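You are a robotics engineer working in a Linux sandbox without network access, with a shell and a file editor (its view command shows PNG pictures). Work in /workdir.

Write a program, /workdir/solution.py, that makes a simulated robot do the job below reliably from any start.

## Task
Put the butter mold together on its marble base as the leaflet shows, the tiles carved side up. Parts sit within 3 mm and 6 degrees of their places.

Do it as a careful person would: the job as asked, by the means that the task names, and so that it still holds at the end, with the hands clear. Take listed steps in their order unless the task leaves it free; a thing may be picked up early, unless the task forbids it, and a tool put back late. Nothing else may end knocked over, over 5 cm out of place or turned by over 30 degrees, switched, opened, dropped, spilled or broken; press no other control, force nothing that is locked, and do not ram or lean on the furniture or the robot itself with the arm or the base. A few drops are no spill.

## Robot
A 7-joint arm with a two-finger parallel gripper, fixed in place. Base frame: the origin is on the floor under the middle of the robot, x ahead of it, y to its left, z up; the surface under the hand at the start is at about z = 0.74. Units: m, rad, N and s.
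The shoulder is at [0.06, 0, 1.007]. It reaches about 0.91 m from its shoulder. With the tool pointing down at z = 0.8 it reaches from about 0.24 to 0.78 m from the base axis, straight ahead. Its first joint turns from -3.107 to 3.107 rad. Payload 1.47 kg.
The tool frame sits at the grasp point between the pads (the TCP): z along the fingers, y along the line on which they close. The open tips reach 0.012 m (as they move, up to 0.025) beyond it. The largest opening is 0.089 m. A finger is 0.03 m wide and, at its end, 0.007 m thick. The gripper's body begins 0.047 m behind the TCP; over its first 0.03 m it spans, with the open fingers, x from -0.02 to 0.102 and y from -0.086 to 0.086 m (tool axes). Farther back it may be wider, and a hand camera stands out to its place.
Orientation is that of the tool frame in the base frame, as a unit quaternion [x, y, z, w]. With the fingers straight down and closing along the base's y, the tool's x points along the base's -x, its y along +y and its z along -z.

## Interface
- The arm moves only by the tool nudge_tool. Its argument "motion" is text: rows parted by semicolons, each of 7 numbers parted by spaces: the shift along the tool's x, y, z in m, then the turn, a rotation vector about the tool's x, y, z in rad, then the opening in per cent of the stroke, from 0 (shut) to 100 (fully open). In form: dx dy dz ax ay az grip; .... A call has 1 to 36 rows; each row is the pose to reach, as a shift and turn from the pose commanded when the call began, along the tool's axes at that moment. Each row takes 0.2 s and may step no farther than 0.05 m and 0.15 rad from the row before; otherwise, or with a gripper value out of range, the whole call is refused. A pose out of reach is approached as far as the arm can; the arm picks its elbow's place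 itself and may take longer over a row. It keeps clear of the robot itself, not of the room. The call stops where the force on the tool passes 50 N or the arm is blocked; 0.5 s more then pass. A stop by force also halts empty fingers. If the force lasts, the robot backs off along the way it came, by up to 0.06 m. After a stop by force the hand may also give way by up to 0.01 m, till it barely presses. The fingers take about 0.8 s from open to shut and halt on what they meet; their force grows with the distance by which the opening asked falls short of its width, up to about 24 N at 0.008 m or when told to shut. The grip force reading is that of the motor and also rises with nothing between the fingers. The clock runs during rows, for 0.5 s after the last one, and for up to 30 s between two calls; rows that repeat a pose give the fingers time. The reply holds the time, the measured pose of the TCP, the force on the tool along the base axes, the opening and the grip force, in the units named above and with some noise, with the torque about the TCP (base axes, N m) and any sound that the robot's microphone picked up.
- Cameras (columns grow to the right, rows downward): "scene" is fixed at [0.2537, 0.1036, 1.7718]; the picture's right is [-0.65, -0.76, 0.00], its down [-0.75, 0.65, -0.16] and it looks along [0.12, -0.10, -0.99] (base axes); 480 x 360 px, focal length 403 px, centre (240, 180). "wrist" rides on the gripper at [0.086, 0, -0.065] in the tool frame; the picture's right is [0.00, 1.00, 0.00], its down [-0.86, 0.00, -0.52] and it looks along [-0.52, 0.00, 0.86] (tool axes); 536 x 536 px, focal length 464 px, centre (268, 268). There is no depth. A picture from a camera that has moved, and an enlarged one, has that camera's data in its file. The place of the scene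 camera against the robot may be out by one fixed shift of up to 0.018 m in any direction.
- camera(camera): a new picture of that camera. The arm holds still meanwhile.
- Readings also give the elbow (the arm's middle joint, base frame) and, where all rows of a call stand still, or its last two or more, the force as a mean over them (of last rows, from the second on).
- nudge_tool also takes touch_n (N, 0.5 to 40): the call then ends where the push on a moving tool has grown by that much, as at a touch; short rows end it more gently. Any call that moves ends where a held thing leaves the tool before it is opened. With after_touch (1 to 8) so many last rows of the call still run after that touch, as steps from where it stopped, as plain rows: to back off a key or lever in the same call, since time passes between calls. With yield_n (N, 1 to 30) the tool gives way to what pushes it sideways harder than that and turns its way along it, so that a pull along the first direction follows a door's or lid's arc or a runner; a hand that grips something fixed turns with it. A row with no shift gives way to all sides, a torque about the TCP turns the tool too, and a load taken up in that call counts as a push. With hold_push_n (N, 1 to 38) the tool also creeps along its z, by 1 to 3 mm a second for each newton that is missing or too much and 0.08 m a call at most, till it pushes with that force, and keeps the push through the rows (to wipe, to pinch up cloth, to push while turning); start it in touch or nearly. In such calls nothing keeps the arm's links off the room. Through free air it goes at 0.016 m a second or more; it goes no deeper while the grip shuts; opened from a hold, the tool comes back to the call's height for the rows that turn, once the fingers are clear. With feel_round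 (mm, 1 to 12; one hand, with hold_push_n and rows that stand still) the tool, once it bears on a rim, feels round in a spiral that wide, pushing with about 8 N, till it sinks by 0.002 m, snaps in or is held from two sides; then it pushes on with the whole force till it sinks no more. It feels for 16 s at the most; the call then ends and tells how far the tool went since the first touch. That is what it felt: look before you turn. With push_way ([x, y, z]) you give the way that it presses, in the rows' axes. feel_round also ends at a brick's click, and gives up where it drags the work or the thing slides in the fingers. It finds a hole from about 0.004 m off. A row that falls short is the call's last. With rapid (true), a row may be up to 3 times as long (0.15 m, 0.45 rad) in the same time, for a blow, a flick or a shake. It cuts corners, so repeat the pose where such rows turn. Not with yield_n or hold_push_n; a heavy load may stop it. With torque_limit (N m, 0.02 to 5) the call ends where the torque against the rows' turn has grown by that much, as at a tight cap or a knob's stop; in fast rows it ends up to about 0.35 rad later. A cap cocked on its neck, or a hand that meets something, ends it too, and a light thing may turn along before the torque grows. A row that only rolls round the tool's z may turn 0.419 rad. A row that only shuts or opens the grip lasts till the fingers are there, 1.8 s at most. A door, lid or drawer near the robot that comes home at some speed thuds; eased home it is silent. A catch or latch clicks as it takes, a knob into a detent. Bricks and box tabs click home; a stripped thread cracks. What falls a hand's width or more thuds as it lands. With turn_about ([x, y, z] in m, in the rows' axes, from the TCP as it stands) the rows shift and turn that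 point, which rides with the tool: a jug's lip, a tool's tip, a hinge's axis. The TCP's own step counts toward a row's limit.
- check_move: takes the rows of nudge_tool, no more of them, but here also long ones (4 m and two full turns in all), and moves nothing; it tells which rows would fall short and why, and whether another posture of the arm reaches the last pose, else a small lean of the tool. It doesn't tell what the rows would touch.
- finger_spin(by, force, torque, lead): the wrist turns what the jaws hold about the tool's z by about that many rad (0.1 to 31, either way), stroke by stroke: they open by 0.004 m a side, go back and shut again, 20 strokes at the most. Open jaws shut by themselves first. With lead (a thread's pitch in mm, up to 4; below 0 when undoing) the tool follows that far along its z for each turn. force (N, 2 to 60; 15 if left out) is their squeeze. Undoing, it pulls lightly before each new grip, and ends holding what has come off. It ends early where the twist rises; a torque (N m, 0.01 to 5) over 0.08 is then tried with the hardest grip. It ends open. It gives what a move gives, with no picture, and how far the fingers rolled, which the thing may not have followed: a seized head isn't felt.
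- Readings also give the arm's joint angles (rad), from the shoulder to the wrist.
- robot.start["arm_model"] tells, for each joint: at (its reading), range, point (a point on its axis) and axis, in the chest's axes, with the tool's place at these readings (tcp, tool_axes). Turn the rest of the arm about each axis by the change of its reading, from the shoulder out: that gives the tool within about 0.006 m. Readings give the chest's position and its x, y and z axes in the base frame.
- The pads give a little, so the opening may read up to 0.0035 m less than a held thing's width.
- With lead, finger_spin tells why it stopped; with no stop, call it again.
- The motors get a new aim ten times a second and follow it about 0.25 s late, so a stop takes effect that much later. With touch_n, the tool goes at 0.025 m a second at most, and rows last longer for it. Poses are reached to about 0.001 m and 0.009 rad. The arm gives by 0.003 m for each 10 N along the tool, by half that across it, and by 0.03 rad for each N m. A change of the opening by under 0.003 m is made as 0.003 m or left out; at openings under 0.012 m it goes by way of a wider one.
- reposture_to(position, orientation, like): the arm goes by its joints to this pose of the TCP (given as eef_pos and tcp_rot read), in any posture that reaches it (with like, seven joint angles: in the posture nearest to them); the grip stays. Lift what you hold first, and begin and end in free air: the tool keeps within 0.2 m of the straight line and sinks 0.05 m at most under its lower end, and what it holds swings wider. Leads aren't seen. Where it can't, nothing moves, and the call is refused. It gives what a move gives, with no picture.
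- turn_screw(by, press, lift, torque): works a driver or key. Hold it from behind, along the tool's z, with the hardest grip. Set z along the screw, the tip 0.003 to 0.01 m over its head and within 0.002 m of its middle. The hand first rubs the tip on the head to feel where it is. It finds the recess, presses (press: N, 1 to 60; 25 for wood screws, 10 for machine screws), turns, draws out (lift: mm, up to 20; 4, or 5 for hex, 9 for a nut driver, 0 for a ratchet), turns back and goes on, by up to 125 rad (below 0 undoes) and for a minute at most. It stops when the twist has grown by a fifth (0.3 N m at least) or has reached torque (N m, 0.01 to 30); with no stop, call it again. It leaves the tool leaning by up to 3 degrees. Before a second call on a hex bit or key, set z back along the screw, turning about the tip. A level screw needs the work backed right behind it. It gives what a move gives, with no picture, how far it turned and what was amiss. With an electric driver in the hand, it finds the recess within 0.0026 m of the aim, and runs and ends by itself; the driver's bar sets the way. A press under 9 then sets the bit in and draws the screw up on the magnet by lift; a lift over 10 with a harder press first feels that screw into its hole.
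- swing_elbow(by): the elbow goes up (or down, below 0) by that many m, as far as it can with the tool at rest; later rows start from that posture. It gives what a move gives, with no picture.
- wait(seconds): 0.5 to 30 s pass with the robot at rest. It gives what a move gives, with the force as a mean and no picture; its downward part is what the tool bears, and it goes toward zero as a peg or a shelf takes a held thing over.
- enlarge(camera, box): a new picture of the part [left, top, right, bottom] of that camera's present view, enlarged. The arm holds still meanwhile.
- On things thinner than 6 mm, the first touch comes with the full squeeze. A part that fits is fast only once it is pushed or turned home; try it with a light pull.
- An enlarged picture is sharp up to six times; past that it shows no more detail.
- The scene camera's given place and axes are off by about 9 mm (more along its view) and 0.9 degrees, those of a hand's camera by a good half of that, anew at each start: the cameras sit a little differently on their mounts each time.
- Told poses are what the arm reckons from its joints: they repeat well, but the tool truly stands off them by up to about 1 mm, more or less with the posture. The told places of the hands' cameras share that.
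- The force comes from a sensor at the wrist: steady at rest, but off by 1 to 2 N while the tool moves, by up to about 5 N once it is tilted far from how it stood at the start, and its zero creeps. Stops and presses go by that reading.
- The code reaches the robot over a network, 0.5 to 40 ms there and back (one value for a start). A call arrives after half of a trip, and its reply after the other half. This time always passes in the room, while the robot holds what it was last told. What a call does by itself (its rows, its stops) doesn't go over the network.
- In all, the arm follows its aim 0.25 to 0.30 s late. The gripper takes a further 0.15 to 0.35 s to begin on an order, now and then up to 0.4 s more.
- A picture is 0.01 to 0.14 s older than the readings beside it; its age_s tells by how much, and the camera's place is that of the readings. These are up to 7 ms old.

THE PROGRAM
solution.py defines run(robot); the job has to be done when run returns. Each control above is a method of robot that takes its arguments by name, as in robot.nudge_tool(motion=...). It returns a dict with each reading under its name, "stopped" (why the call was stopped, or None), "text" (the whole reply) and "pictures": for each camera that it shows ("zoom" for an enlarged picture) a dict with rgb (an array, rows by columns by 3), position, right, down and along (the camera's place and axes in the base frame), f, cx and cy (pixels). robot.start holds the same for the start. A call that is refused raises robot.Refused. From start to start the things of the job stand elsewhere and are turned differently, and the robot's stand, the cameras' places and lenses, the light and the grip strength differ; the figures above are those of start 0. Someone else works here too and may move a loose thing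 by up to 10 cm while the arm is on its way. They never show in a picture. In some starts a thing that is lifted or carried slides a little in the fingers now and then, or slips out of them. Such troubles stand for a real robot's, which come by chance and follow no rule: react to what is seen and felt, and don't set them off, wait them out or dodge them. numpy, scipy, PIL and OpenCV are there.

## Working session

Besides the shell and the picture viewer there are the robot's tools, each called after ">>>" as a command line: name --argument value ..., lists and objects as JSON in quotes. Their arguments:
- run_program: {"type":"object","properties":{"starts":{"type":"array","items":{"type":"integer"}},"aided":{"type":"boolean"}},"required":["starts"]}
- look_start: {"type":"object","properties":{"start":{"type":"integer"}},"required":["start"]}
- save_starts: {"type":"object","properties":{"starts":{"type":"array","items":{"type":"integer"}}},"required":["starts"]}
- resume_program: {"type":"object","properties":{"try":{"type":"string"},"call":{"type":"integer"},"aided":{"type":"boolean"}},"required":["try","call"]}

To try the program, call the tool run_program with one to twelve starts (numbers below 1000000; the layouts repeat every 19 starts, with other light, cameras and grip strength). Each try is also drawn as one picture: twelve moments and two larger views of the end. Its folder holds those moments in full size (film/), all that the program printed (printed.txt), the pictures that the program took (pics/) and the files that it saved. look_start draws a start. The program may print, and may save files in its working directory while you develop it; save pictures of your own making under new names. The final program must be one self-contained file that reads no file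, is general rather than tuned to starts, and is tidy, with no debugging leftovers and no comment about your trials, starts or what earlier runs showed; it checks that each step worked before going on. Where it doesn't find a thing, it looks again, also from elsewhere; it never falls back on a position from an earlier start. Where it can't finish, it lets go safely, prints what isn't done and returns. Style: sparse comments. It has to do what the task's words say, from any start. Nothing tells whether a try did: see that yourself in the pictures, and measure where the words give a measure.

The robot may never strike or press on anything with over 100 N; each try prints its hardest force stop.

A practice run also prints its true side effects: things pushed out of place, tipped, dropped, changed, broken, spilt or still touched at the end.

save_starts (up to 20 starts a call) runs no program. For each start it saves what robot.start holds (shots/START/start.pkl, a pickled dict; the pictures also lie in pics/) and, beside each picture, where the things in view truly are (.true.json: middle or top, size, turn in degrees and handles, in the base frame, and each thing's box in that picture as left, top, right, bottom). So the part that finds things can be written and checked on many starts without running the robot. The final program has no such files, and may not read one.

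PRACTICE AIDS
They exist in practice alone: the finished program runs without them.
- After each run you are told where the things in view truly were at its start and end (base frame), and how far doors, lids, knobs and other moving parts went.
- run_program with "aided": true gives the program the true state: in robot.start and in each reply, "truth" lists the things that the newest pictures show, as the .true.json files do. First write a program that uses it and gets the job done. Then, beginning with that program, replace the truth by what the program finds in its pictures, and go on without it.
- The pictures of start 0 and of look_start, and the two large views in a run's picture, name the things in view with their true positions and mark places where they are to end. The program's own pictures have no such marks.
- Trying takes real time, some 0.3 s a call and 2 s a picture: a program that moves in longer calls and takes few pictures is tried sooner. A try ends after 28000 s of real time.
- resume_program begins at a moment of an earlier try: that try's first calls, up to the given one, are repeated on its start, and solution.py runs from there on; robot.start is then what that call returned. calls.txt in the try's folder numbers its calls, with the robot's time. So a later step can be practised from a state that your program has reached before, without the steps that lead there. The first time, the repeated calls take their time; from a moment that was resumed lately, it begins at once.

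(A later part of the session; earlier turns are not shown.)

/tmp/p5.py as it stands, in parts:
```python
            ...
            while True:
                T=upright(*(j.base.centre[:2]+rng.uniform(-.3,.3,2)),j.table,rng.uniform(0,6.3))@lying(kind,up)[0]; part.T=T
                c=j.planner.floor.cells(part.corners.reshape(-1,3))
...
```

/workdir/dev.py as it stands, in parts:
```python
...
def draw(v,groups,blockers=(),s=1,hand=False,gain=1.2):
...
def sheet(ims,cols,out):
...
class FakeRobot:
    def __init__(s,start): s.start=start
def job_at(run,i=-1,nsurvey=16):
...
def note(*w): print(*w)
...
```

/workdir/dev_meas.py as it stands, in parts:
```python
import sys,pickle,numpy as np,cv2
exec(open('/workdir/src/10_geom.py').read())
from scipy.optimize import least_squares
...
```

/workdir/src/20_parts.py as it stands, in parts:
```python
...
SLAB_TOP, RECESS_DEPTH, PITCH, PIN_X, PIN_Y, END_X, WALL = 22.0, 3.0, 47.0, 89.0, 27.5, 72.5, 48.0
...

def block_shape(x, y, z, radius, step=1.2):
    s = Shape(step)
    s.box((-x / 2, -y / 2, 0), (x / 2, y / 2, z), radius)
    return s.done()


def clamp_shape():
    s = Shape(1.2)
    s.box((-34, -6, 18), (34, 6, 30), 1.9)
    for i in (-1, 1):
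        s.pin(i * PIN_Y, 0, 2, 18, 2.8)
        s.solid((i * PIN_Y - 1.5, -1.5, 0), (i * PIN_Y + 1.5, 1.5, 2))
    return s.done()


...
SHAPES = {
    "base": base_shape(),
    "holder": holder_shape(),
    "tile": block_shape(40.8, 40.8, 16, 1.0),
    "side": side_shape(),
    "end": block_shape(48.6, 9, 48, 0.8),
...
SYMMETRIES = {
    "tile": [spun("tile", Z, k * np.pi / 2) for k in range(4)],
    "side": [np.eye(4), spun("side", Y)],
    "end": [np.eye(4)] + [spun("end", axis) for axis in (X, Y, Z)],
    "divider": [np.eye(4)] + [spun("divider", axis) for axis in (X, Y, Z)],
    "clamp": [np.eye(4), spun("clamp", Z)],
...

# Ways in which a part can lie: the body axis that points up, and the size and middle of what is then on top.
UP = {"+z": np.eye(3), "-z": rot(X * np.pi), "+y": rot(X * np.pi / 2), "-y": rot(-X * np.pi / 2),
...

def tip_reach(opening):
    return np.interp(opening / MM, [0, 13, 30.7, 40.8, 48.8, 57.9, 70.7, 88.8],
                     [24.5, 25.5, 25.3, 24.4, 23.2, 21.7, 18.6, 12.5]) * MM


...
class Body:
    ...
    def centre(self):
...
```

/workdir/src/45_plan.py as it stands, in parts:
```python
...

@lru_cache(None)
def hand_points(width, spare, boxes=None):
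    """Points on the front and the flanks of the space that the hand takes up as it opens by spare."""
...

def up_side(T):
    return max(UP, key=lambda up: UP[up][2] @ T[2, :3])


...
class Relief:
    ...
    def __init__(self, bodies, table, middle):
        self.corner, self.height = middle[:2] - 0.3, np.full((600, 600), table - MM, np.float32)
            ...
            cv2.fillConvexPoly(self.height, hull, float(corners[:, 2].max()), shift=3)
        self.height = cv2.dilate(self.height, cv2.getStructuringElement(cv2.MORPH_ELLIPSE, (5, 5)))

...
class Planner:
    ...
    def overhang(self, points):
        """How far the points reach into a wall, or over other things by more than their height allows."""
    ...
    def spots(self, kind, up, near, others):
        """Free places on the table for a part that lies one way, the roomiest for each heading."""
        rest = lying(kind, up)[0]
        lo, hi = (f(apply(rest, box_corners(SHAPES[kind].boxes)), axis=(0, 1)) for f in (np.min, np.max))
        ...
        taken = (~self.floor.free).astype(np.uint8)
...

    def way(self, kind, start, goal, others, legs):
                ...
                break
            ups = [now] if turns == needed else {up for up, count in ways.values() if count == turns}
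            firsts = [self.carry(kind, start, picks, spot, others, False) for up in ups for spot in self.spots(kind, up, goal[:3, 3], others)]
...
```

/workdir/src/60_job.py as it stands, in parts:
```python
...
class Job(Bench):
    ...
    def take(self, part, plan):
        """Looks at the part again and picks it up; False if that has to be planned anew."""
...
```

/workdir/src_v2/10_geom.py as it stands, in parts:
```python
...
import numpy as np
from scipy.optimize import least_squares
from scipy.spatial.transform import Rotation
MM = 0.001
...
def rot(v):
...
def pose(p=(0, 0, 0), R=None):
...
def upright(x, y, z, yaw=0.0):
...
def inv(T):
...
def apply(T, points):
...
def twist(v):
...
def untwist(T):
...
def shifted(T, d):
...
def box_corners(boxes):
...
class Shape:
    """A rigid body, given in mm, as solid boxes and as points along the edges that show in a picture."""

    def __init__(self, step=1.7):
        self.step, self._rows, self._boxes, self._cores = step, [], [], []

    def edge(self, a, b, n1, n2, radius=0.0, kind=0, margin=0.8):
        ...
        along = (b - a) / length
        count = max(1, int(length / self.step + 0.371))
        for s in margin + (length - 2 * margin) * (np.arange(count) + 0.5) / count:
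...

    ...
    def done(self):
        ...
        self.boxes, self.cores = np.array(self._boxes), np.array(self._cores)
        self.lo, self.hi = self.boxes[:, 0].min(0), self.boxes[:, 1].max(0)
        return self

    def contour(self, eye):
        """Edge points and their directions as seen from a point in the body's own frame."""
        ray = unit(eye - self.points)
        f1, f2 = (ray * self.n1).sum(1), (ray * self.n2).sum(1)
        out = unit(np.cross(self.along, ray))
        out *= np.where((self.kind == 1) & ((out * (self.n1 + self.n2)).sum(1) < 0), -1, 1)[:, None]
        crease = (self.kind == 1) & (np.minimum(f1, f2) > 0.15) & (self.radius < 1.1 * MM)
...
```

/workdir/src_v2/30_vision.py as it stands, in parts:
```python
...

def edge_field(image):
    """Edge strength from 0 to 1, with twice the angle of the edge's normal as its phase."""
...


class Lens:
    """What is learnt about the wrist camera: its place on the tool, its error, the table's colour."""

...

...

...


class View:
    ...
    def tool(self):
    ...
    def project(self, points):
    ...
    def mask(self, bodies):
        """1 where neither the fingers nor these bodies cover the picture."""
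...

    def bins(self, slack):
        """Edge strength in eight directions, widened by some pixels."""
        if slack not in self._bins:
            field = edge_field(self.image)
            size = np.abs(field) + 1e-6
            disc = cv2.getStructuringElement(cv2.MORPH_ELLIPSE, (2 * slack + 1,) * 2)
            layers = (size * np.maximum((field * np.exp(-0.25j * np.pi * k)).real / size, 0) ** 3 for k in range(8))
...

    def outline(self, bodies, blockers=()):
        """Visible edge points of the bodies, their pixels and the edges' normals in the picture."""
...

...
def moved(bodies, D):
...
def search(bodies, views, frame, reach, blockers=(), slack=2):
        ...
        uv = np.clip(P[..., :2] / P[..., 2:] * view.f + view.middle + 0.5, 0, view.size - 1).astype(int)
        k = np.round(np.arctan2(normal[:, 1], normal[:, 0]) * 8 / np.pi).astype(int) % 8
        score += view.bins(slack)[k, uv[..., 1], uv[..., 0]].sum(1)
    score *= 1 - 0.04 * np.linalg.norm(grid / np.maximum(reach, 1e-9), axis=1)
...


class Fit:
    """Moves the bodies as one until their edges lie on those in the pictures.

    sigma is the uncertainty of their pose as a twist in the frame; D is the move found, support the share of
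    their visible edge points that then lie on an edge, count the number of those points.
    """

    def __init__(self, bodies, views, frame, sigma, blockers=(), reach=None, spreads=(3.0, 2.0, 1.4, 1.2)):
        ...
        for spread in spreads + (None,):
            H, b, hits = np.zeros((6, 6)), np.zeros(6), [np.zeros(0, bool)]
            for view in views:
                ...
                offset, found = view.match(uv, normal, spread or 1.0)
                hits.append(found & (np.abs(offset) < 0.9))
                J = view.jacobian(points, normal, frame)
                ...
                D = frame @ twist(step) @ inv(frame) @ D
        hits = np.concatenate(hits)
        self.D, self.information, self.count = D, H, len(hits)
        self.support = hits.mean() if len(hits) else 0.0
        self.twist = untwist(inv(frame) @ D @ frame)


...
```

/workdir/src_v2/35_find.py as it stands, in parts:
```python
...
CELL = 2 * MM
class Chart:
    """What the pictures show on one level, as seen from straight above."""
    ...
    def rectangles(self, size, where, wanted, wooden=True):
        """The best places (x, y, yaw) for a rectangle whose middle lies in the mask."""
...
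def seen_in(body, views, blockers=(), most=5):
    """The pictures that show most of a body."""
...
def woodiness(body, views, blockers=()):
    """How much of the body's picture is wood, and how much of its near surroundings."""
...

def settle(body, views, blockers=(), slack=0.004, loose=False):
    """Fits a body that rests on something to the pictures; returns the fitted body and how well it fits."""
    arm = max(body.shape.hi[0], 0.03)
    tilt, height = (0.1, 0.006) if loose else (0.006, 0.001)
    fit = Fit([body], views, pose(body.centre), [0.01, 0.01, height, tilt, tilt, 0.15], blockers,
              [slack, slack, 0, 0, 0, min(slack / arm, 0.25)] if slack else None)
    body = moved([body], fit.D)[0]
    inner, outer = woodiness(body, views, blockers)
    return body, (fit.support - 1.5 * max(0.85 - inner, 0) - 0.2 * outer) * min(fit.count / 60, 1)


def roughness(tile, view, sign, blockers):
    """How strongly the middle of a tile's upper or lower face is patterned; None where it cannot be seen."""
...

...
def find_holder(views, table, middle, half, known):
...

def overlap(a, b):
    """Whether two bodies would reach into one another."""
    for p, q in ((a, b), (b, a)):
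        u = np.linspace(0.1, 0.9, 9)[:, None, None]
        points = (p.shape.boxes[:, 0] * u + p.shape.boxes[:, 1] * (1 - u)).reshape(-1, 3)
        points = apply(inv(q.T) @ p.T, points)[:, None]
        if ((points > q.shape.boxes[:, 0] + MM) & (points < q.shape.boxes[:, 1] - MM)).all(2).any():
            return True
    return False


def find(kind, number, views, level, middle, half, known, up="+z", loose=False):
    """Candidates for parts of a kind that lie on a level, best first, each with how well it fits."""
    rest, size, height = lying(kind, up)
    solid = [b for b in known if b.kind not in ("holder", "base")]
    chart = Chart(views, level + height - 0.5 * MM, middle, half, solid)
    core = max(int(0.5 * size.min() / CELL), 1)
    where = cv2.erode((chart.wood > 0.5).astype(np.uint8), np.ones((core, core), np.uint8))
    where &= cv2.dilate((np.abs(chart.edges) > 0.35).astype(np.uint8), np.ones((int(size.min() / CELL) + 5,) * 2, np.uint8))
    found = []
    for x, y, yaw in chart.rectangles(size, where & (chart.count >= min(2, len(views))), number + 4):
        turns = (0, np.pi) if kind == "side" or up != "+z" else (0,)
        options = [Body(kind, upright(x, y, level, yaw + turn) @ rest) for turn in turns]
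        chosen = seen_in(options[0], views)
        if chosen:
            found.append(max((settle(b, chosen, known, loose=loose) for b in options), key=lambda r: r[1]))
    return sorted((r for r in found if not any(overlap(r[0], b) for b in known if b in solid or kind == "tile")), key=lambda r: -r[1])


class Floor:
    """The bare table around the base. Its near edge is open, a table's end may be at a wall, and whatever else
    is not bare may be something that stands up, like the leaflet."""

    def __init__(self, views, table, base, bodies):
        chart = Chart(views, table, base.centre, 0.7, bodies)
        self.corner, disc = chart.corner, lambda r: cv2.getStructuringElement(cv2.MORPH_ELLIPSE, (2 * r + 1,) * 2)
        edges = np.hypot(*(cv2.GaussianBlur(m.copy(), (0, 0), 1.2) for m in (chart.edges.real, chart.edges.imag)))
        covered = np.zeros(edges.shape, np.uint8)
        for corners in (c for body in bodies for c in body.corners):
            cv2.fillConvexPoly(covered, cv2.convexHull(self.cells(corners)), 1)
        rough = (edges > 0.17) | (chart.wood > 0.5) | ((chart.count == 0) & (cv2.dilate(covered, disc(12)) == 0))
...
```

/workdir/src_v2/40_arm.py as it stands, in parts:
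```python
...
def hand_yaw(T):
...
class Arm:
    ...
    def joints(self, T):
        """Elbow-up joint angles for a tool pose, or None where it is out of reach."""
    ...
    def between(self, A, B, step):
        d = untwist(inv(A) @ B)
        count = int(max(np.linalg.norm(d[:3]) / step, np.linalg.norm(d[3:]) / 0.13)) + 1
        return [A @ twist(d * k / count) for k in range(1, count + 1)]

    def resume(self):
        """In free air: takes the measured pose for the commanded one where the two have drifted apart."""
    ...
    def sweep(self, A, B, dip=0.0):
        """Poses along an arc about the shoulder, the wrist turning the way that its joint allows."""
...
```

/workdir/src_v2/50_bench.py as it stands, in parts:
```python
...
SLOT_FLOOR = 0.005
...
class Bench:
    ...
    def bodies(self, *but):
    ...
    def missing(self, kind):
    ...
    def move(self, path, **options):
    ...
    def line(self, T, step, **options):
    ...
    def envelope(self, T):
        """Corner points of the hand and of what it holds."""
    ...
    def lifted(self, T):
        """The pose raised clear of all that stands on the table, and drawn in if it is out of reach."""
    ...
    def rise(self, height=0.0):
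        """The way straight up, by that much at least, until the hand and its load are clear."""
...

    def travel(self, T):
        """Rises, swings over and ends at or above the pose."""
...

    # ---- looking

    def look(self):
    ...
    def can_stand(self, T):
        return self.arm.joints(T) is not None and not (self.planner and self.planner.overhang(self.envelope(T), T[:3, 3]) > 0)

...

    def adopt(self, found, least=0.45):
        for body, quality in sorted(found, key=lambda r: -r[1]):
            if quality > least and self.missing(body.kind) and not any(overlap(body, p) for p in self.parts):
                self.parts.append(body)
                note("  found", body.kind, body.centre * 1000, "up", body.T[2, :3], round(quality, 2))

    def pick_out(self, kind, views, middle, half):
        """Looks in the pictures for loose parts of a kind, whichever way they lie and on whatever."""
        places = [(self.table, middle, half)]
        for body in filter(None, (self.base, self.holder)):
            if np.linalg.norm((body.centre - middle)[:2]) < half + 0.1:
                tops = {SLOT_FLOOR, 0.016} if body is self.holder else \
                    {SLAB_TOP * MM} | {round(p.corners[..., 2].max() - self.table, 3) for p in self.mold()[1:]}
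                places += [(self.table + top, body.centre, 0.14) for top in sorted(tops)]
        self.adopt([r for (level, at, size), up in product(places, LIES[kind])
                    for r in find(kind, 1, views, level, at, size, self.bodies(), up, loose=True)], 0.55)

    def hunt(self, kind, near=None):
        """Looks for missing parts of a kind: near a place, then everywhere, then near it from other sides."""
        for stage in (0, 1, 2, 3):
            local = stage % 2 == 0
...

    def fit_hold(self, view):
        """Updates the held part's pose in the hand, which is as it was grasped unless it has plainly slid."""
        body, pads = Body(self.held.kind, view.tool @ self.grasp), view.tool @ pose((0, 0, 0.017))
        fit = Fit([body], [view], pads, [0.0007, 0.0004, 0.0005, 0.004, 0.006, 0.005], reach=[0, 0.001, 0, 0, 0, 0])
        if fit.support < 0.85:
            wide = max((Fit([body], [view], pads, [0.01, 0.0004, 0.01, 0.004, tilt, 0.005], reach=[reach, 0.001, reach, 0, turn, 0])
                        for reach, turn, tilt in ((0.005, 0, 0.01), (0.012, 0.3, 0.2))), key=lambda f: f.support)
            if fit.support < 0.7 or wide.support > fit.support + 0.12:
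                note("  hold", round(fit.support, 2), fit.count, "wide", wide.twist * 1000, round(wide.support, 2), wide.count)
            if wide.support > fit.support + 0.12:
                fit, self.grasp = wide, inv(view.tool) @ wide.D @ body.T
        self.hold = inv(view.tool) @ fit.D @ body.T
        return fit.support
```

```bash
cd /workdir && python3 - <<'E'
def sub(p,a,b,n=1):
    s=open(p).read(); assert a in s,(p,a); open(p,'w').write(s.replace(a,b,n))
def cut(p,a,b,new):
    s=open(p).read(); i=s.index(a); k=s.index(b,i) if b else len(s); open(p,'w').write(s[:i]+new+s[k:])
p='src/40_arm.py'
sub(p,"np.linalg.norm(d[3:]) / 0.13)) + 1","np.linalg.norm(d[3:]) / 0.142)) + 1")
sub(p,'''    def resume(self):''','''    def reposture(self, q):
        self.reading = self.robot.reposture_to(position=self.aim[:3, 3].tolist(), like=q.tolist(),
                                               orientation=Rotation.from_matrix(self.aim[:3, :3]).as_quat().tolist())
        self.resume()

    def resume(self):''')
p='src/50_bench.py'
cut(p,'    def travel(self, T):','    # ---- looking','''    def off_walls(self, T, margin):
        for normal, offset in self.planner.floor.walls if self.planner else ():
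            T = shifted(T, -normal * max((self.envelope(T) @ normal).max() - offset + margin, 0))
        return T

    def raise_elbow(self):
        """Brings the elbow back up where the arm has let it wander."""
        now, back = self.arm.reading["joint angles"], self.arm.aim
        roomy = self.off_walls(shifted(back, 0.04 * Z), 0.05)
        q = self.arm.joints(roomy) if abs(now[2]) > 0.5 else None
        if q is not None and abs(q[6] - now[6]) < 2.5:
            self.line(roomy, 0.03)
            try:
                self.arm.reposture(q)
            except self.robot.Refused:
                pass
            note("  elbow", round(now[2], 2), np.array(self.arm.reading["joint angles"]))
            self.move(self.arm.between(self.arm.aim, back, 0.03) + [back])

    def travel(self, T):
        """Rises, swings over and ends at or above the pose; returns what stopped the hand, if anything."""
        path = self.rise() or [self.arm.aim]
        A, B = path[-1], self.lifted(T)
        low, options = min(self.envelope(P)[:, 2].min() for P in (A, B)), []
        for dip in (0, 0.05, 0.1, 0.18) if self.planner else (0,):
            swing = [self.off_walls(shifted(P, Z * max(low - self.envelope(P)[:, 2].min(), 0)), 0.012) for P in self.arm.sweep(A, B, dip)]
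            cost = 0.03 * dip + 0.02 * any(self.arm.joints(P) is None for P in swing[1::3])
            options.append((cost + (max(self.planner.overhang(self.envelope(P)) for P in swing) if self.planner else 0), swing))
            if options[-1][0] < 0.004:
                break
        cost, swing = min(options, key=lambda o: o[0])
        for P in swing:
            path += self.arm.between(path[-1], P, 0.046)
        risky = self.planner and max(self.planner.overhang(self.envelope(P)) for P in swing) > 0.01
        note("  risky travel", round(cost, 3)) if risky else None
        stop = self.move(path + path[-1:], **({"touch_n": 12} if risky else {}))
        if not stop:
            self.raise_elbow()
            if np.linalg.norm((B - path[-1])[:3, 3]) > MM:
                stop = self.line(B, 0.005, touch_n=5)
        self.arm.resume()
        return stop

''')
sub(p,"self.planner.overhang(self.envelope(T), T[:3, 3]) > 0)","self.planner.overhang(self.envelope(T)) > 0)")
cut(p,'    def fit_hold(self, view):',None,'''    def fit_hold(self, view):
        """Updates the held part's pose in the hand, which is as it was grasped unless it has plainly slid."""
        body, pads = Body(self.held.kind, view.tool @ self.grasp), upright(*apply(view.tool, 0.017 * Z), hand_yaw(view.tool))
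        fit = Fit([body], [view], pads, [0.0007, 0.0004, 0.0005, 0.004, 0.006, 0.005], reach=[0, 0.001, 0, 0, 0, 0])
        if fit.support < 0.9:
            options = []
            for sunk, (reach, turn) in product(np.arange(-4, 19, 4) * MM, ((0.002, 0.0), (0.006, 0.3))):
                D = pose(-sunk * Z)
                wide = Fit(moved([body], D), [view], pads, [reach, 0.0004, 0.003, 0.004, turn / 2 + 0.01, 0.005],
                           reach=[reach, 0.001, 0.002, 0, turn, 0])
                wide.D = wide.D @ D
                options.append((wide.merit - 0.03 * (turn > 0), wide))
            merit, wide = max(options, key=lambda o: o[0])
            if fit.support < 0.7 or merit > fit.merit + 0.12:
                note("  hold", round(fit.support, 2), fit.count, "wide", untwist(inv(pads) @ wide.D @ pads) * 1000, round(wide.support, 2), wide.count)
            if merit > fit.merit + 0.12:
                fit, self.grasp = wide, inv(view.tool) @ wide.D @ body.T
        self.hold = inv(view.tool) @ fit.D @ body.T
        return fit.support
''')
p='src/30_vision.py'
sub(p,"        self.support = hits.mean() if len(hits) else 0.0\n","        self.support, self.merit = hits.sum() / max(len(hits), 1), hits.sum() / (len(hits) + 40)\n")
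p='src/10_geom.py'
sub(p,"count = max(1, int(length / self.step + 0.371))","count = max(self.least, int(length / self.step + 0.371))")
sub(p,'''    def __init__(self, step=1.7):
        self.step, self._rows, self._boxes, self._cores = step, [], [], []''','''    def __init__(self, step=1.7, least=1):
        self.step, self.least, self._rows, self._boxes, self._cores = step, least, [], [], []''')
p='src/20_parts.py'
sub(p,'''def block_shape(x, y, z, radius, step=1.2):
    s = Shape(step)''','''def block_shape(x, y, z, radius):
    s = Shape(1.4, 14)''')
sub(p,"    s = Shape(1.2)\n","    s = Shape(1.4, 12)\n")
E
cat > /tmp/s2.py <<'E'
exec(open('dev.py').read())
j,vs=job_at('015_start21',74)
g=vs[74].tag['held'][1]
ims=[]
for i in (73,74,75,76,91,92,93):
    if i==91: g=vs[91].tag['held'][1]
    j.held=Body('divider',np.eye(4)); j.grasp=g.copy(); t0=time.time(); print(i,round(j.fit_hold(vs[i]),2),round(time.time()-t0,1))
    b=Body('divider',vs[i].tool@j.hold); ims.append(np.ascontiguousarray(draw(vs[i],[b],[],2,gain=1.3)[400:1072,400:600]))
sheet(ims,7,'a.png')
E
python3 /tmp/s2.py
```

```text
73 0.96 0.1
  hold 0.35 106 wide [  0.23  -0.6  -18.94  -4.27   6.07   1.15] 0.94 97
74 0.94 0.3
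  hold 0.57 84 wide [  0.91   0.21 -11.14   2.73  -0.61  -2.27] 0.69 93
75 0.57 0.3
  hold 0.67 84 wide [ -0.92   0.41 -20.09   5.57   6.5   -2.71] 0.74 96
76 0.67 0.3
91 0.71 0.2
  hold 0.49 91 wide [ -3.8    1.02 -11.11   8.19 -10.5   -0.09] 0.93 94
92 0.93 0.2
  hold 0.43 91 wide [  4.33  -0.04  -1.89   2.35 -10.34   0.27] 0.75 99
93 0.75 0.2
```

View /workdir/v/a.png

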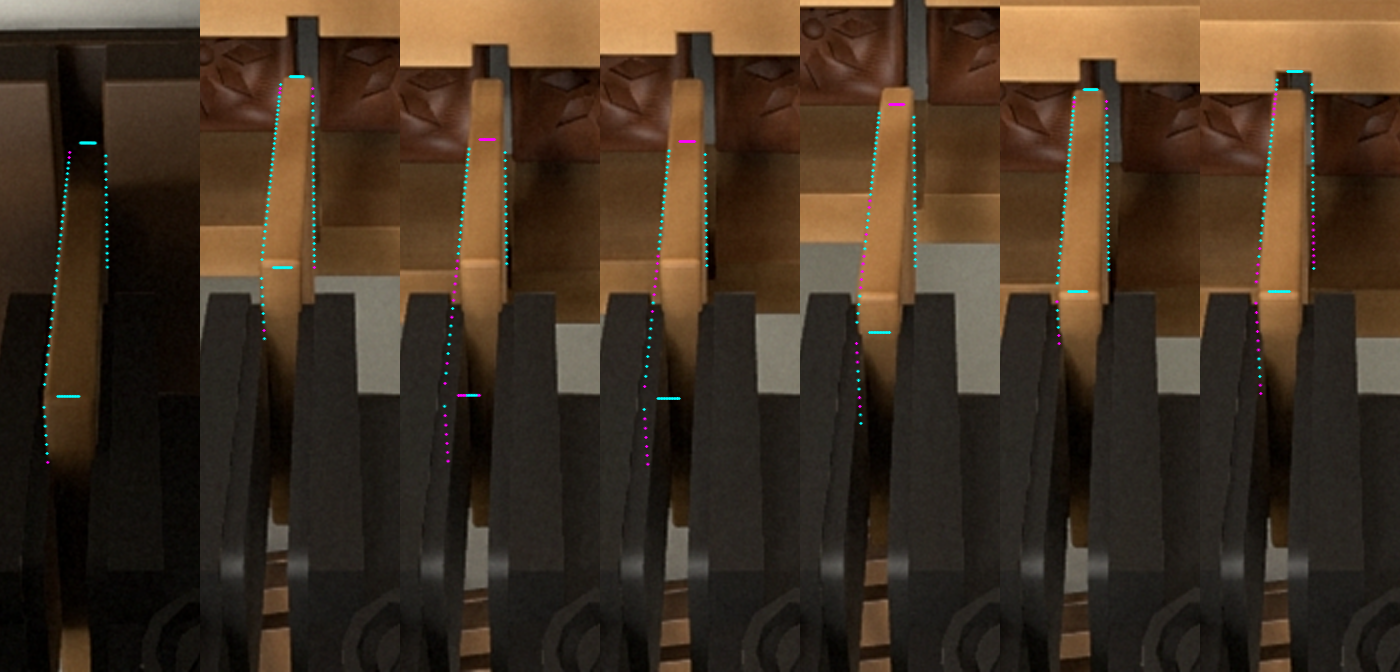

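```bash
cd /workdir && python3 - <<'E'
def sub(p,a,b,n=1):
    s=open(p).read(); assert a in s,(p,a); open(p,'w').write(s.replace(a,b,n))
def cut(p,a,b,new):
    s=open(p).read(); i=s.index(a); k=s.index(b,i) if b else len(s); open(p,'w').write(s[:i]+new+s[k:])
p='src/30_vision.py'
sub(p,"H, b, hits = np.zeros((6, 6)), np.zeros(6), [np.zeros(0, bool)]","H, b, hits = np.zeros((6, 6)), np.zeros(6), [np.zeros((0, 2), bool)]")
sub(p,"hits.append(found & (np.abs(offset) < 0.9))","hits.append(np.c_[found & (np.abs(offset) < 0.9), np.abs(normal[:, 1]) > 0.9])")
sub(p,"        hits = np.concatenate(hits)\n","        hits, across = np.concatenate(hits).T\n")
sub(p,"        self.support, self.merit = hits.sum() / max(len(hits), 1), hits.sum() / (len(hits) + 40)\n","        self.support, self.cross_support = hits.sum() / max(len(hits), 1), hits[across].sum() / (across.sum() + 4)\n")
sub(p,"""    their visible edge points that then lie on an edge, count the number of those points.""","""    their visible edge points that then lie on an edge, count the number of those points; cross_support counts
    only the edges that run across the picture.""")
p='src/50_bench.py'
cut(p,'    def fit_hold(self, view):',None,'''    def fit_between_pads(self, body, view, starts, sigma, reach, blockers=()):
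        """The best fit, with its merit, of a pinched part that may be shifted and turned in the plane of the pads."""
        pads, options = upright(*apply(view.tool, 0.017 * Z), hand_yaw(view.tool)), []
        for sunk in starts:
            fit = Fit(moved([body], pose(-sunk * Z)), [view], pads, sigma, blockers, reach)
            D = fit.D @ pose(-sunk * Z)
            merit = 0.55 * fit.cross_support + 0.45 * fit.support - 0.5 * (1 - woodiness(moved([body], D)[0], [view], blockers)[0])
            fit.twist = untwist(inv(pads) @ D @ pads)
            options.append((merit - 12 * abs(fit.twist[0]) - 0.3 * abs(fit.twist[4]), inv(view.tool) @ D @ body.T, fit))
        return max(options, key=lambda o: o[0])

    def fit_hold(self, view):
        """Updates the held part's pose in the hand, which is as it was grasped unless it has plainly slid."""
        body = Body(self.held.kind, view.tool @ self.grasp)
        merit, self.hold, fit = max((self.fit_between_pads(body, view, [0], [0.0007, 0.0004, 0.0005, 0.004, 0.006, 0.005], reach)
                                     for reach in (None, [0, 0.001, 0, 0, 0, 0])), key=lambda o: o[0])
        if fit.cross_support < 0.75:
            wide = max((self.fit_between_pads(body, view, np.arange(-4, 25, 4) * MM, [x, 0.0003, 0.003, 0.003, turn / 2 + 0.01, 0.003],
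                                              [x, 0, 0.002, 0, turn, 0]) for x, turn in ((0.001, 0), (0.007, 0), (0.005, 0.35))), key=lambda o: o[0])
            if fit.cross_support < 0.5 or wide[0] > merit + 0.12:
                note("  hold", round(merit, 2), round(fit.cross_support, 2), "wide", wide[2].twist * 1000, round(wide[0], 2), round(wide[2].cross_support, 2))
            if wide[0] > merit + 0.12:
                merit, self.grasp, self.hold = wide[0], wide[1], wide[1]
        return merit
''')
E
python3 /tmp/s2.py; cat > /tmp/s3.py <<'E'
exec(open('dev.py').read())
for d in sorted(glob.glob('runs/01[45]_start*')):
    j,vs=job_at(d[5:],16); out={}
    for i,v in enumerate(vs):
        if v.tag['held']:
            if not vs[i-1].tag['held']: j.grasp=v.tag['held'][1].copy()
            j.held=Body(v.tag['held'][0],np.eye(4))
            def note(*w): print(d[5:],i,j.held.kind,*w)
            out.setdefault(j.held.kind,[]).append(j.fit_hold(v))
    print(d[5:],{k:(round(min(v),2),round(np.median(v),2)) for k,v in out.items()})
E
python3 /tmp/s3.py | sed 's/np.float64//g'
```

```text
73 0.91 0.1
  hold 0.2 0.12 wide [  0.48  -0.52 -18.52  -1.8    8.87  -0.39] 0.86 0.88
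74 0.86 0.3
  hold 0.31 0.22 wide [ -0.41   0.16 -19.51   1.54  10.22  -0.23] 0.73 0.88
75 0.73 0.3
  hold 0.46 0.44 wide [ -0.93   0.39 -20.09   3.36   6.51  -0.64] 0.79 0.88
76 0.79 0.3
  hold 0.56 0.44 wide [-0.35 -0.03 -6.26 -1.37  7.58  0.7 ] 0.87 0.88
91 0.87 0.3
  hold 0.4 0.34 wide [-0.85  0.35 -6.86  0.39 13.03  0.92] 0.72 0.88
92 0.72 0.3
  hold 0.32 0.25 wide [-0.03  0.2  -4.89  0.19  5.77  0.75] 0.75 0.88
93 0.75 0.3
014_start1 23 tile   hold 0.66 0.61 wide [  0.85   0.01   0.94  -0.27 -19.41  -0.1 ] 0.84 0.9
014_start1 31 side   hold 0.61 0.44 wide [ 0.33  0.08  0.57 -0.19  0.34 -0.58] 0.69 0.56
014_start1 72 presser   hold 0.49 0.25 wide [ 0.83 -0.04  0.37 -0.68 -5.34 -0.49] 0.92 0.89
014_start1 {'tile': ((0.72), (0.82)), 'side': ((0.61), (0.68)), 'end': ((0.76), (0.85)), 'divider': ((0.82), (0.85)), 'clamp': ((0.73), (0.8)), 'presser': ((0.83), (0.84))}
014_start6 21 tile   hold 0.68 0.66 wide [ 0.64 -0.43  1.37 -1.25 -9.82 -1.07] 0.89 0.94
014_start6 28 tile   hold 0.65 0.62 wide [-0.11 -0.48 -0.74 -1.39  0.72 -1.02] 0.95 0.94
014_start6 31 tile   hold 0.48 0.49 wide [  0.28  -0.43   1.97   1.3  -26.18   1.42] 0.83 0.86
014_start6 40 side   hold 0.64 0.47 wide [ 0.22 -0.48 -0.05  0.92 17.68  0.32] 0.56 0.33
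014_start6 41 side   hold 0.54 0.33 wide [ 0.25 -0.44 -0.49  1.03  8.08 -0.42] 0.63 0.47
014_start6 44 end   hold 0.69 0.6 wide [ 0.4  -0.39  0.05 -1.89 14.24 -1.05] 0.85 0.91
014_start6 {'tile': ((0.77), (0.89)), 'side': ((0.54), (0.65)), 'end': ((0.85), (0.93)), 'divider': ((0.87), (0.91)), 'clamp': ((0.86), (0.86)), 'presser': ((0.91), (0.92))}
015_start19 25 tile   hold 0.75 0.72 wide [-0.73  0.04 -0.55 -0.46  3.19 -0.49] 0.89 0.91
015_start19 40 side   hold 0.59 0.41 wide [ 0.12  0.08  0.35 -0.23  4.89  0.2 ] 0.62 0.47
015_start19 {'tile': ((0.8), (0.89)), 'side': ((0.59), (0.74)), 'end': ((0.92), (0.93)), 'divider': ((0.9), (0.91)), 'clamp': ((0.8), (0.88)), 'presser': ((0.85), (0.85))}
015_start21 25 tile   hold 0.7 0.73 wide [  0.47  -0.02   0.68  -0.65 -11.28   0.08] 0.88 0.95
015_start21 39 tile   hold 0.66 0.6 wide [ -0.25  -0.07   0.28  -0.31 -15.66   1.02] 0.83 0.83
015_start21 40 tile   hold 0.6 0.53 wide [  0.23   0.05  -0.49  -0.03 -44.07  -0.77] 0.79 0.8
015_start21 46 side   hold 0.62 0.47 wide [-0.07  0.02  0.19 -0.15 -0.87  0.03] 0.62 0.47
015_start21 47 side   hold 0.63 0.47 wide [-0.01  0.01  0.23 -0.66 -0.98  0.05] 0.63 0.47
015_start21 58 side   hold 0.6 0.42 wide [ 0.16  0.06  0.8  -0.12  1.87 -0.46] 0.7 0.58
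015_start21 74 divider   hold 0.2 0.12 wide [  0.48  -0.52 -18.52  -1.8    8.87  -0.39] 0.86 0.88
015_start21 78 divider   hold 0.53 0.66 wide [ 2.93  0.02  4.08 -0.23 82.96  0.41] 0.69 0.88
015_start21 81 divider   hold 0.55 0.62 wide [-0.75  0.25 -0.19  1.74 15.64  0.16] 0.7 0.88
015_start21 82 divider   hold 0.5 0.44 wide [-1.02 -0.08  1.99  0.1  48.84 -0.66] 0.9 0.88
015_start21 87 divider   hold -0.16 0.0 wide [ -3.32   0.24  -2.09   0.52 365.22   0.26] 0.73 0.88
015_start21 91 divider   hold 0.56 0.44 wide [-0.35 -0.03 -6.26 -1.37  7.58  0.7 ] 0.87 0.88
015_start21 97 divider   hold 0.56 0.44 wide [  0.77  -0.11  -0.95  -2.52 -40.29  -0.15] 0.9 0.88
015_start21 {'tile': ((0.72), (0.79)), 'side': ((0.6), (0.63)), 'end': ((0.84), (0.92)), 'divider': ((0.55), (0.82)), 'clamp': ((0.86), (0.86))}
015_start23 23 tile   hold 0.65 0.61 wide [  0.64  -0.06   1.01   0.08 -34.37  -0.05] 0.81 0.9
015_start23 28 tile   hold 0.17 0.24 wide [   1.42    0.03    0.58    0.52 -105.87    0.25] 0.84 0.91
015_start23 52 end   hold 0.27 0.11 wide [-0.04 -0.   -3.4  -1.47 -4.47 -0.08] 0.93 0.91
015_start23 57 divider   hold 0.77 0.67 wide [ 0.28  0.01  1.08  0.14 -9.89  0.07] 0.9 0.86
015_start23 63 divider   hold 0.8 0.71 wide [  0.1   -0.02   0.95  -0.01 -10.36  -0.14] 0.93 0.9
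015_start23 {'tile': ((0.73), (0.81)), 'side': ((0.61), (0.76)), 'end': ((0.82), (0.88)), 'divider': ((0.85), (0.9)), 'clamp': ((0.75), (0.82))}
015_start29 25 tile   hold 0.67 0.64 wide [ -0.48  -0.04   0.19  -0.53 -24.21  -0.36] 0.88 0.95
015_start29 26 tile   hold 0.66 0.64 wide [ 0.6  -0.04 -0.07 -0.52 24.86 -0.66] 0.93 0.95
015_start29 39 tile   hold 0.46 0.59 wide [ -0.11   0.06  -1.89   0.54 -86.67  -0.33] 0.67 0.69
015_start29 45 side   hold 0.48 0.29 wide [ 0.02  0.06 -2.08 -0.17 -2.87 -1.55] 0.78 0.71
015_start29 50 side   hold 0.62 0.44 wide [-0.16  0.18  0.26 -0.02  2.79  0.65] 0.74 0.62
015_start29 73 divider   hold 0.7 0.64 wide [ 1.28  0.14  1.78 -0.32 -0.05  0.23] 0.87 0.88
015_start29 {'tile': ((0.58), (0.77)), 'side': ((0.65), (0.76)), 'end': ((0.85), (0.9)), 'divider': ((0.87), (0.89)), 'clamp': ((0.87), (0.87))}
015_start31 38 side   hold 0.61 0.41 wide [ 0.02 -0.02  0.13 -0.87  0.35 -0.39] 0.61 0.41
015_start31 39 side   hold 0.61 0.53 wide [-0.29  0.04 -0.01 -0.72 13.    1.55] 0.74 0.65
015_start31 44 side   hold 0.64 0.47 wide [ 0.15 -0.09 -0.95  0.01 -7.44  1.58] 0.67 0.63
015_start31 45 side   hold 0.65 0.47 wide [ 0.14 -0.07  0.1  -0.32 -3.23 -0.57] 0.62 0.42
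015_start31 55 end   hold 0.81 0.74 wide [-0.52 -0.09 -0.66 -0.84 -5.88 -0.34] 0.93 0.91
015_start31 76 clamp   hold 0.52 0.46 wide [ -0.11  -0.01  -0.54  -0.34 -42.69  -0.11] 0.85 0.86
015_start31 {'tile': ((0.75), (0.84)), 'side': ((0.61), (0.65)), 'end': ((0.88), (0.9)), 'divider': ((0.82), (0.91)), 'clamp': ((0.85), (0.88)), 'presser': ((0.89), (0.9))}
015_start34 {'tile': ((0.69), (0.74))}
015_start36 28 tile   hold 0.75 0.74 wide [ -0.43   0.02  -0.36  -0.21 -23.67  -0.88] 0.9 0.93
015_start36 {'tile': ((0.73), (0.85)), 'side': ((0.8), (0.83)), 'end': ((0.93), (0.93)), 'divider': ((0.92), (0.93)), 'clamp': ((0.82), (0.85)), 'presser': ((0.86), (0.87))}
015_start37 31 tile   hold 0.58 0.53 wide [ -0.49   0.05  -1.14  -0.32 -30.36  -0.33] 0.8 0.81
015_start37 42 side   hold 0.57 0.39 wide [-0.06 -0.05  0.19  1.37  3.12  0.65] 0.63 0.5
015_start37 43 side   hold 0.56 0.39 wide [-0.08 -0.06  0.13  1.09  1.38  0.54] 0.6 0.44
015_start37 44 side   hold 0.54 0.39 wide [-0.09 -0.07  0.3   0.98  2.86  0.46] 0.57 0.44
015_start37 48 side   hold 0.61 0.41 wide [-0.09  0.05 -0.04  0.98  3.    0.53] 0.64 0.47
015_start37 {'tile': ((0.73), (0.85)), 'side': ((0.54), (0.59))}
```

```bash
cd /workdir && python3 - <<'E'
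def sub(p,a,b,n=1):
    s=open(p).read(); assert a in s,(p,a); open(p,'w').write(s.replace(a,b,n))
def cut(p,a,b,new):
    s=open(p).read(); i=s.index(a); k=s.index(b,i) if b else len(s); open(p,'w').write(s[:i]+new+s[k:])
p='src/50_bench.py'
sub(p,"merit - 12 * abs(fit.twist[0]) - 0.3 * abs(fit.twist[4])","merit - 8 * abs(fit.twist[0]) - 0.1 * np.tanh(abs(fit.twist[4]) / 0.04)")
sub(p,"wide[0] > merit + 0.12","wide[0] > merit + 0.15",2)
p='src/30_vision.py'
cut(p,"    def bins(self, slack):","    def outline(",'''    def bins(self, slack):
        if slack not in self._bins:
            self._bins[slack] = direction_bins(edge_field(self.image), slack)
        return self._bins[slack]

''')
sub(p,"class Lens:",'''def direction_bins(field, slack):
    """Edge strength in eight directions, widened by some pixels."""
    size = np.abs(field) + 1e-6
    layers = (size * np.maximum((field * np.exp(-0.25j * np.pi * k)).real / size, 0) ** 3 for k in range(8))
    return np.array([cv2.GaussianBlur(cv2.dilate(m.astype(np.float32), disc(slack)), (0, 0), 1.0) for m in layers])


def direction_of(normal):
    return np.round(np.arctan2(normal[:, 1], normal[:, 0]) * 8 / np.pi).astype(int) % 8


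class Lens:''')
sub(p,"def edge_field(",'''def disc(radius):
    return cv2.getStructuringElement(cv2.MORPH_ELLIPSE, (2 * radius + 1,) * 2)


def edge_field(''')
sub(p,'''        k = np.round(np.arctan2(normal[:, 1], normal[:, 0]) * 8 / np.pi).astype(int) % 8
        score += view.bins(slack)[k, uv''','''        score += view.bins(slack)[direction_of(normal), uv''')
p='src/35_find.py'
sub(p,"self.corner, disc = chart.corner, lambda r: cv2.getStructuringElement(cv2.MORPH_ELLIPSE, (2 * r + 1,) * 2)","self.corner = chart.corner")
cut(p,"def settle(","def roughness(",'''def settle(body, views, blockers=(), slack=0.004, loose=False):
    """Fits a body to the pictures, at its height and tilt unless loose; returns it and how well it fits."""
    arm = max(body.shape.hi[0], 0.03)
    tilt, height = (0.15, 0.006) if loose else (0.006, 0.001)
    fit = Fit([body], views, pose(body.centre), [0.01, 0.01, height, tilt, tilt, 0.15], blockers,
              [slack, slack, 0, 0, 0, min(slack / arm, 0.25)] if slack else None, (6.0, 4.0) * loose + (3.0, 2.0, 1.4, 1.2))
    body = moved([body], fit.D)[0]
    inner, outer = woodiness(body, views, blockers)
    return body, (fit.support - 1.5 * max(0.85 - inner, 0) - 0.2 * outer) * min(fit.count / 60, 1)


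''')
cut(p,"def overlap(","class Floor:",'''def overlap(a, b):
    """Whether two bodies would reach into one another."""
    for p, q in ((a, b), (b, a)):
        points = apply(inv(q.T) @ p.T, p.shape.inner_points(2.4 * MM))[:, None]
        if ((points > q.shape.bulk[:, 0] + MM) & (points < q.shape.bulk[:, 1] - MM)).all(2).any():
            return True
    return False


def find(kind, number, views, level, middle, half, known):
    """Candidates for parts of a kind that stand upright on a level, each with how well it fits."""
    shape = SHAPES[kind]
    top = shape.bulk[shape.bulk[:, 1, 2] > shape.hi[2] - MM]
    size = (top[:, 1].max(0) - top[:, 0].min(0))[:2]
    chart = Chart(views, level + shape.hi[2] - 0.5 * MM, middle, half, [b for b in known if b.kind not in ("holder", "base")])
    core = max(int(0.5 * size.min() / CELL), 1)
    where = cv2.erode((chart.wood > 0.5).astype(np.uint8), np.ones((core, core), np.uint8))
    where &= cv2.dilate((np.abs(chart.edges) > 0.35).astype(np.uint8), np.ones((int(size.min() / CELL) + 5,) * 2, np.uint8))
    found = []
    for x, y, yaw in chart.rectangles(size, where & (chart.count >= min(2, len(views))), number + 4):
        options = [Body(kind, upright(x, y, level, yaw + turn)) for turn in ((0, np.pi) if kind == "side" else (0,))]
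        chosen = seen_in(options[0], views)
        if chosen:
            found.append(max((settle(b, chosen, known) for b in options), key=lambda r: r[1]))
    return found


@lru_cache(None)
def attitudes(kind):
    """Rotations, some 7 mm apart at the part's ends, that cover all the ways in which it can look."""
    count, seen = int(np.ceil(np.pi / 2 * SHAPES[kind].hi[0] / 0.007)), {}
    count = max(count, 6)
    for yaw, pitch, roll in product(range(4 * count), range(-count, count + 1), range(24)):
        R = rot(Z * yaw * np.pi / 2 / count) @ rot(Y * pitch * np.pi / 2 / count) @ rot(X * roll * np.pi / 12)
        if abs(R[2, 0]) * SHAPES[kind].hi[0] < 0.036:
            seen.setdefault(min(tuple(np.round(R @ S[:3, :3] * 40 + 0.123).ravel()) for S in SYMMETRIES[kind]), R)
    return list(seen.values())


class Hull:
    """The space that shows as wood in every picture and that the known bodies do not fill."""

    VOXEL = 4 * MM

    def __init__(self, views, table, middle, half, known):
        self.views, self.known = views, known
        self.corner = np.r_[middle[:2] - half, table - 1.5 * self.VOXEL]
        size = (int(2 * half / self.VOXEL),) * 2 + (34,)
        cells = np.indices(size, np.int16).reshape(3, -1).T
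        cells, votes = cells[cells[:, 2] > 0], 0
        for view in views:
            wood = cv2.dilate((cv2.blur(view.wood, (3, 3)) > 0.4).astype(np.uint8), disc(4))
            state = np.pad(np.where(view.mask([]), 2 * wood, 1), 1, constant_values=1)
            uv = np.clip(view.project(self.points(cells)) + 1.5, 0, view.size + 1).astype(int)
            state = state[uv[:, 1], uv[:, 0]]
            cells, votes = cells[state > 0], (votes + state // 2)[state > 0]
        cells = cells[votes >= 2]
        for body in known:
            points = apply(inv(body.T), self.points(cells))[:, None]
            cells = cells[~((points > body.shape.bulk[:, 0] + MM) & (points < body.shape.bulk[:, 1] - MM)).all(2).any(1)]
        self.filled = np.zeros(size, bool)
        self.filled[tuple(cells.T)] = True

    def points(self, cells):
        return cells * self.VOXEL + self.corner

    def strange_edges(self, view):
        """The picture's edges without those of the known bodies."""
        explained = np.zeros(view.image.shape[:2], np.uint8)
        for uv, normal in zip(*view.outline(self.known)[1:]):
            ends = np.round(uv + np.outer((-2.5, 2.5), (-normal[1], normal[0]))).astype(int)
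            cv2.line(explained, *map(tuple, ends.tolist()), 1, 4)
        return direction_bins(edge_field(view.image) * (1 - explained) * view.mask([]), 3)

    def candidates(self, kind):
        """Poses in which a part fits into the hull, ranked by the edges that they would explain."""
        shape, labels = SHAPES[kind], label(self.filled)[0]
        middle, filled = (shape.lo + shape.hi) / 2, np.pad(self.filled, 30)
        probes = shape.inner_points(3 * MM) - middle
        probes = probes[np.random.default_rng(0).permutation(len(probes))[:24]]
        strides, edges, found = np.array(filled.strides), {}, []
        for blob in np.flatnonzero(np.bincount(labels.ravel())[1:] > 80) + 1:
            cells = np.argwhere(labels == blob)
            views = seen_in(Body(kind, pose(self.points(cells).mean(0))), self.views, most=4)
            edges.update({view: self.strange_edges(view) for view in views if view not in edges})
            for R in attitudes(kind):
                offsets = np.round((probes - probes[0]) @ R.T / self.VOXEL).astype(int) @ strides
                at, index, misses = cells, (cells + 30) @ strides, np.zeros(len(cells), int)
                for chunk in np.split(offsets, (6, 12)):
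                    misses = misses + (~filled.take(index[:, None] + chunk, mode="clip")).sum(1)
                    at, index, misses = at[misses < 3], index[misses < 3], misses[misses < 3]
                if len(at):
                    origins = self.points(at) - R @ (probes[0] + middle)
                    score = self.explained(Body(kind, pose(origins.mean(0), R)), origins, views, edges) - 0.02 * misses
                    found.append((score.max(), Body(kind, pose(origins[score.argmax()], R))))
        return sorted(found, key=lambda r: -r[0])

    @staticmethod
    def explained(body, origins, views, edges):
        score = np.zeros(len(origins))
        for view in views:
            points, _, normal = view.outline([body])
            pick = slice(None, None, len(points) // 30 + 1)
            if len(points) >= 10:
                uv = view.project(origins[:, None] + (points[pick] - body.T[:3, 3]))
                uv = np.clip(uv + 0.5, 0, view.size - 1).astype(int)
                score += edges[view][direction_of(normal[pick]), uv[..., 1], uv[..., 0]].mean(1)
        return score / max(len(views), 2)

    def find(self, kind):
        """Parts of a kind in any pose, each with how well it fits."""
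        return [settle(body, seen_in(body, self.views), self.known, 0, True) for _, body in self.candidates(kind)[:40]]


''')
sub('src/10_geom.py',"from scipy.optimize","from scipy.ndimage import label\nfrom scipy.optimize")
sub('src/10_geom.py',"""        self.lo, self.hi = self.boxes[:, 0].min(0), self.boxes[:, 1].max(0)
        return self
""","""        self.lo, self.hi = self.boxes[:, 0].min(0), self.boxes[:, 1].max(0)
        self.bulk = self.boxes[np.prod(self.boxes[:, 1] - self.boxes[:, 0], axis=1) > 1e-6]
        return self

    def inner_points(self, depth):
        \"\"\"Points spread through the body, but for its pins, that deep under its surface.\"\"\"
        rows = ([np.linspace(a + depth, b - depth, int((b - a) / 0.018) + 2) for a, b in zip(*box)] for box in self.bulk)
        return np.array([point for row in rows for point in product(*row)])
""")
p='src/20_parts.py'
cut(p,"# Ways in which a part can lie","def tip_reach",'''# Ways in which a part can lie, by the body axis that points up.
UP = {"+z": np.eye(3), "-z": rot(X * np.pi), "+y": rot(X * np.pi / 2), "-y": rot(-X * np.pi / 2),
      "+x": rot(-Y * np.pi / 2), "-x": rot(Y * np.pi / 2)}


def up_side(T):
    return max(UP, key=lambda up: UP[up][2] @ T[2, :3])


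def lying(kind, up):
    """The pose of a part that lies on the level z = 0 with its middle over the origin."""
    corners = box_corners(SHAPES[kind].boxes).reshape(-1, 3) @ UP[up].T
    lo, hi = corners.min(0), corners.max(0)
    return pose((-(lo[0] + hi[0]) / 2, -(lo[1] + hi[1]) / 2, -lo[2]), UP[up])


def at_rest(body, level):
    """The nearest pose in which a body lies squarely on a level."""
    rest = lying(body.kind, up_side(body.T))
    turn = body.T[:3, :3] @ rest[:3, :3].T
    return upright(*body.centre[:2], level, np.arctan2(turn[1, 0] - turn[0, 1], turn[0, 0] + turn[1, 1])) @ rest


''')
p='src/45_plan.py'
cut(p,"def up_side(T):","@lru_cache(None)\ndef turns_needed","")
sub(p,"rest = lying(kind, up)[0]","rest = lying(kind, up)")
sub(p,"{up for up, count in ways.values() if count == turns}","{up for up, count in ways.values() if count == turns and (kind, up) != (\"clamp\", \"+x\")}")
sub(p,"cv2.getStructuringElement(cv2.MORPH_ELLIPSE, (5, 5))","disc(2)")
p='src/50_bench.py'
cut(p,"    def adopt(self","    def hunt(self",'''    def adopt(self, found, least=0.45):
        for body, quality in sorted(found, key=lambda r: -r[1]):
            if quality > least and self.missing(body.kind) and not any(overlap(body, b) for b in self.bodies()):
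                self.parts.append(body)
                note("  found", body.kind, body.centre * 1000, "up", body.T[2, :3], round(quality, 2))

    def squared(self, body, views):
        """The body laid flat on the table, the holder or the slab, if that is how it nearly lies."""
        for level in (0, SLOT_FLOOR, 0.016, SLAB_TOP * MM):
            flat = Body(body.kind, at_rest(body, self.table + level))
            if np.abs(flat.corners - body.corners).max() < 0.0024:
                return settle(flat, views, self.bodies(body), 0)[0]
        return body

    def pick_out(self, kind, views, middle, half):
        """Looks in the pictures for loose parts of a kind, whichever way they lie and on whatever."""
        found = Hull(views, self.table, middle, half, self.bodies()).find(kind)
        self.adopt([(self.squared(body, seen_in(body, views)), quality) for body, quality in found if quality > 0.5])

''')
sub('/tmp/p5.py',"lying(kind,up)[0]","lying(kind,up)")
E
cat > /tmp/d1.py <<'E'
exec(open('dev.py').read())
for s,kind,idx,c in ((34,'tile',(29,30,31),(.274,.795)),(23,'clamp',(74,75,76),(.55,-.39)),(21,'tile',(18,19,20),(.511,.444)),(21,'side',(51,52,53),(.16,.73)),(21,'clamp',(108,109,110),(.638,.131)),(29,'clamp',(83,84,85),(.5,-.42))):
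    j,vs=job_at('015_start%d'%s,idx[0]); j.holder=find_holder(vs[:16],j.table,j.base.centre,0.6,[b for b in state(vs[16])[0] if b.kind in('base','side','presser')])
    t0=time.time(); attitudes(kind); t1=time.time()
    H=Hull([vs[i] for i in idx],j.table,np.array(c),0.2,j.bodies()); t2=time.time()
    C=H.candidates(kind); t3=time.time()
    F=[settle(b,seen_in(b,H.views),H.known,0,True) for _,b in C[:40]]
    k=int(np.argmax([q for b,q in F])) if F else None
    print(s,kind,len(attitudes(kind)),H.filled.sum(),len(C),'t %.1f %.1f %.1f %.1f'%(t1-t0,t2-t1,t3-t2,time.time()-t3),F and (k,F[k][0].centre*1000,F[k][0].T[2,:3],np.array([q for b,q in F[:14]])))
E
python3 /tmp/d1.py
```

```text
34 tile 2796 2424 2759 t 0.3 0.0 5.0 2.6 (3, array([370.5 , 790.21, 747.18]), array([ 0.01, -0.01,  1.  ]), array([0.91, 0.92, 0.92, 0.93, 0.68, 0.83, 0.92, 0.82, 0.78, 0.72, 0.92, 0.77, 0.92, 0.85]))
23 clamp 5856 16405 8064 t 0.5 0.1 51.8 2.6 (0, array([ 537.62, -390.24,  745.5 ]), array([ 0.03, -0.99,  0.1 ]), array([0.93, 0.93, 0.91, 0.9 , 0.9 , 0.91, 0.64, 0.68, 0.9 , 0.84, 0.9 , 0.91, 0.49, 0.62]))
21 tile 2796 20538 6616 t 0.0 0.1 44.7 2.5 (9, array([538.05, 424.69, 748.41]), array([-0.03,  0.07,  1.  ]), array([0.95, 0.94, 0.95, 0.95, 0.88, 0.9 , 0.85, 0.95, 0.93, 0.96, 0.92, 0.96, 0.64, 0.83]))
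21 side 12144 5584 87 t 2.8 0.0 2.9 4.0 (11, array([161.57, 729.07, 763.15]), array([-0.01,  0.01, -1.  ]), array([0.74, 0.89, 0.89, 0.73, 0.74, 0.89, 0.9 , 0.74, 0.74, 0.76, 0.89, 0.9 , 0.74, 0.74]))
21 clamp 5856 13685 9347 t 0.0 0.1 22.2 2.5 (4, array([639.33, 130.87, 754.58]), array([0., 0., 1.]), array([0.8 , 0.76, 0.67, 0.77, 0.82, 0.77, 0.7 , 0.67, 0.63, 0.7 , 0.64, 0.78, 0.7 , 0.81]))
29 clamp 5856 20013 10033 t 0.0 0.1 60.2 2.4 (8, array([ 527.48, -428.42,  755.96]), array([-0.03, -0.06,  1.  ]), array([0.87, 0.77, 0.87, 0.88, 0.8 , 0.59, 0.28, 0.52, 0.89, 0.84, 0.54, 0.3 , 0.76, 0.61]))
```

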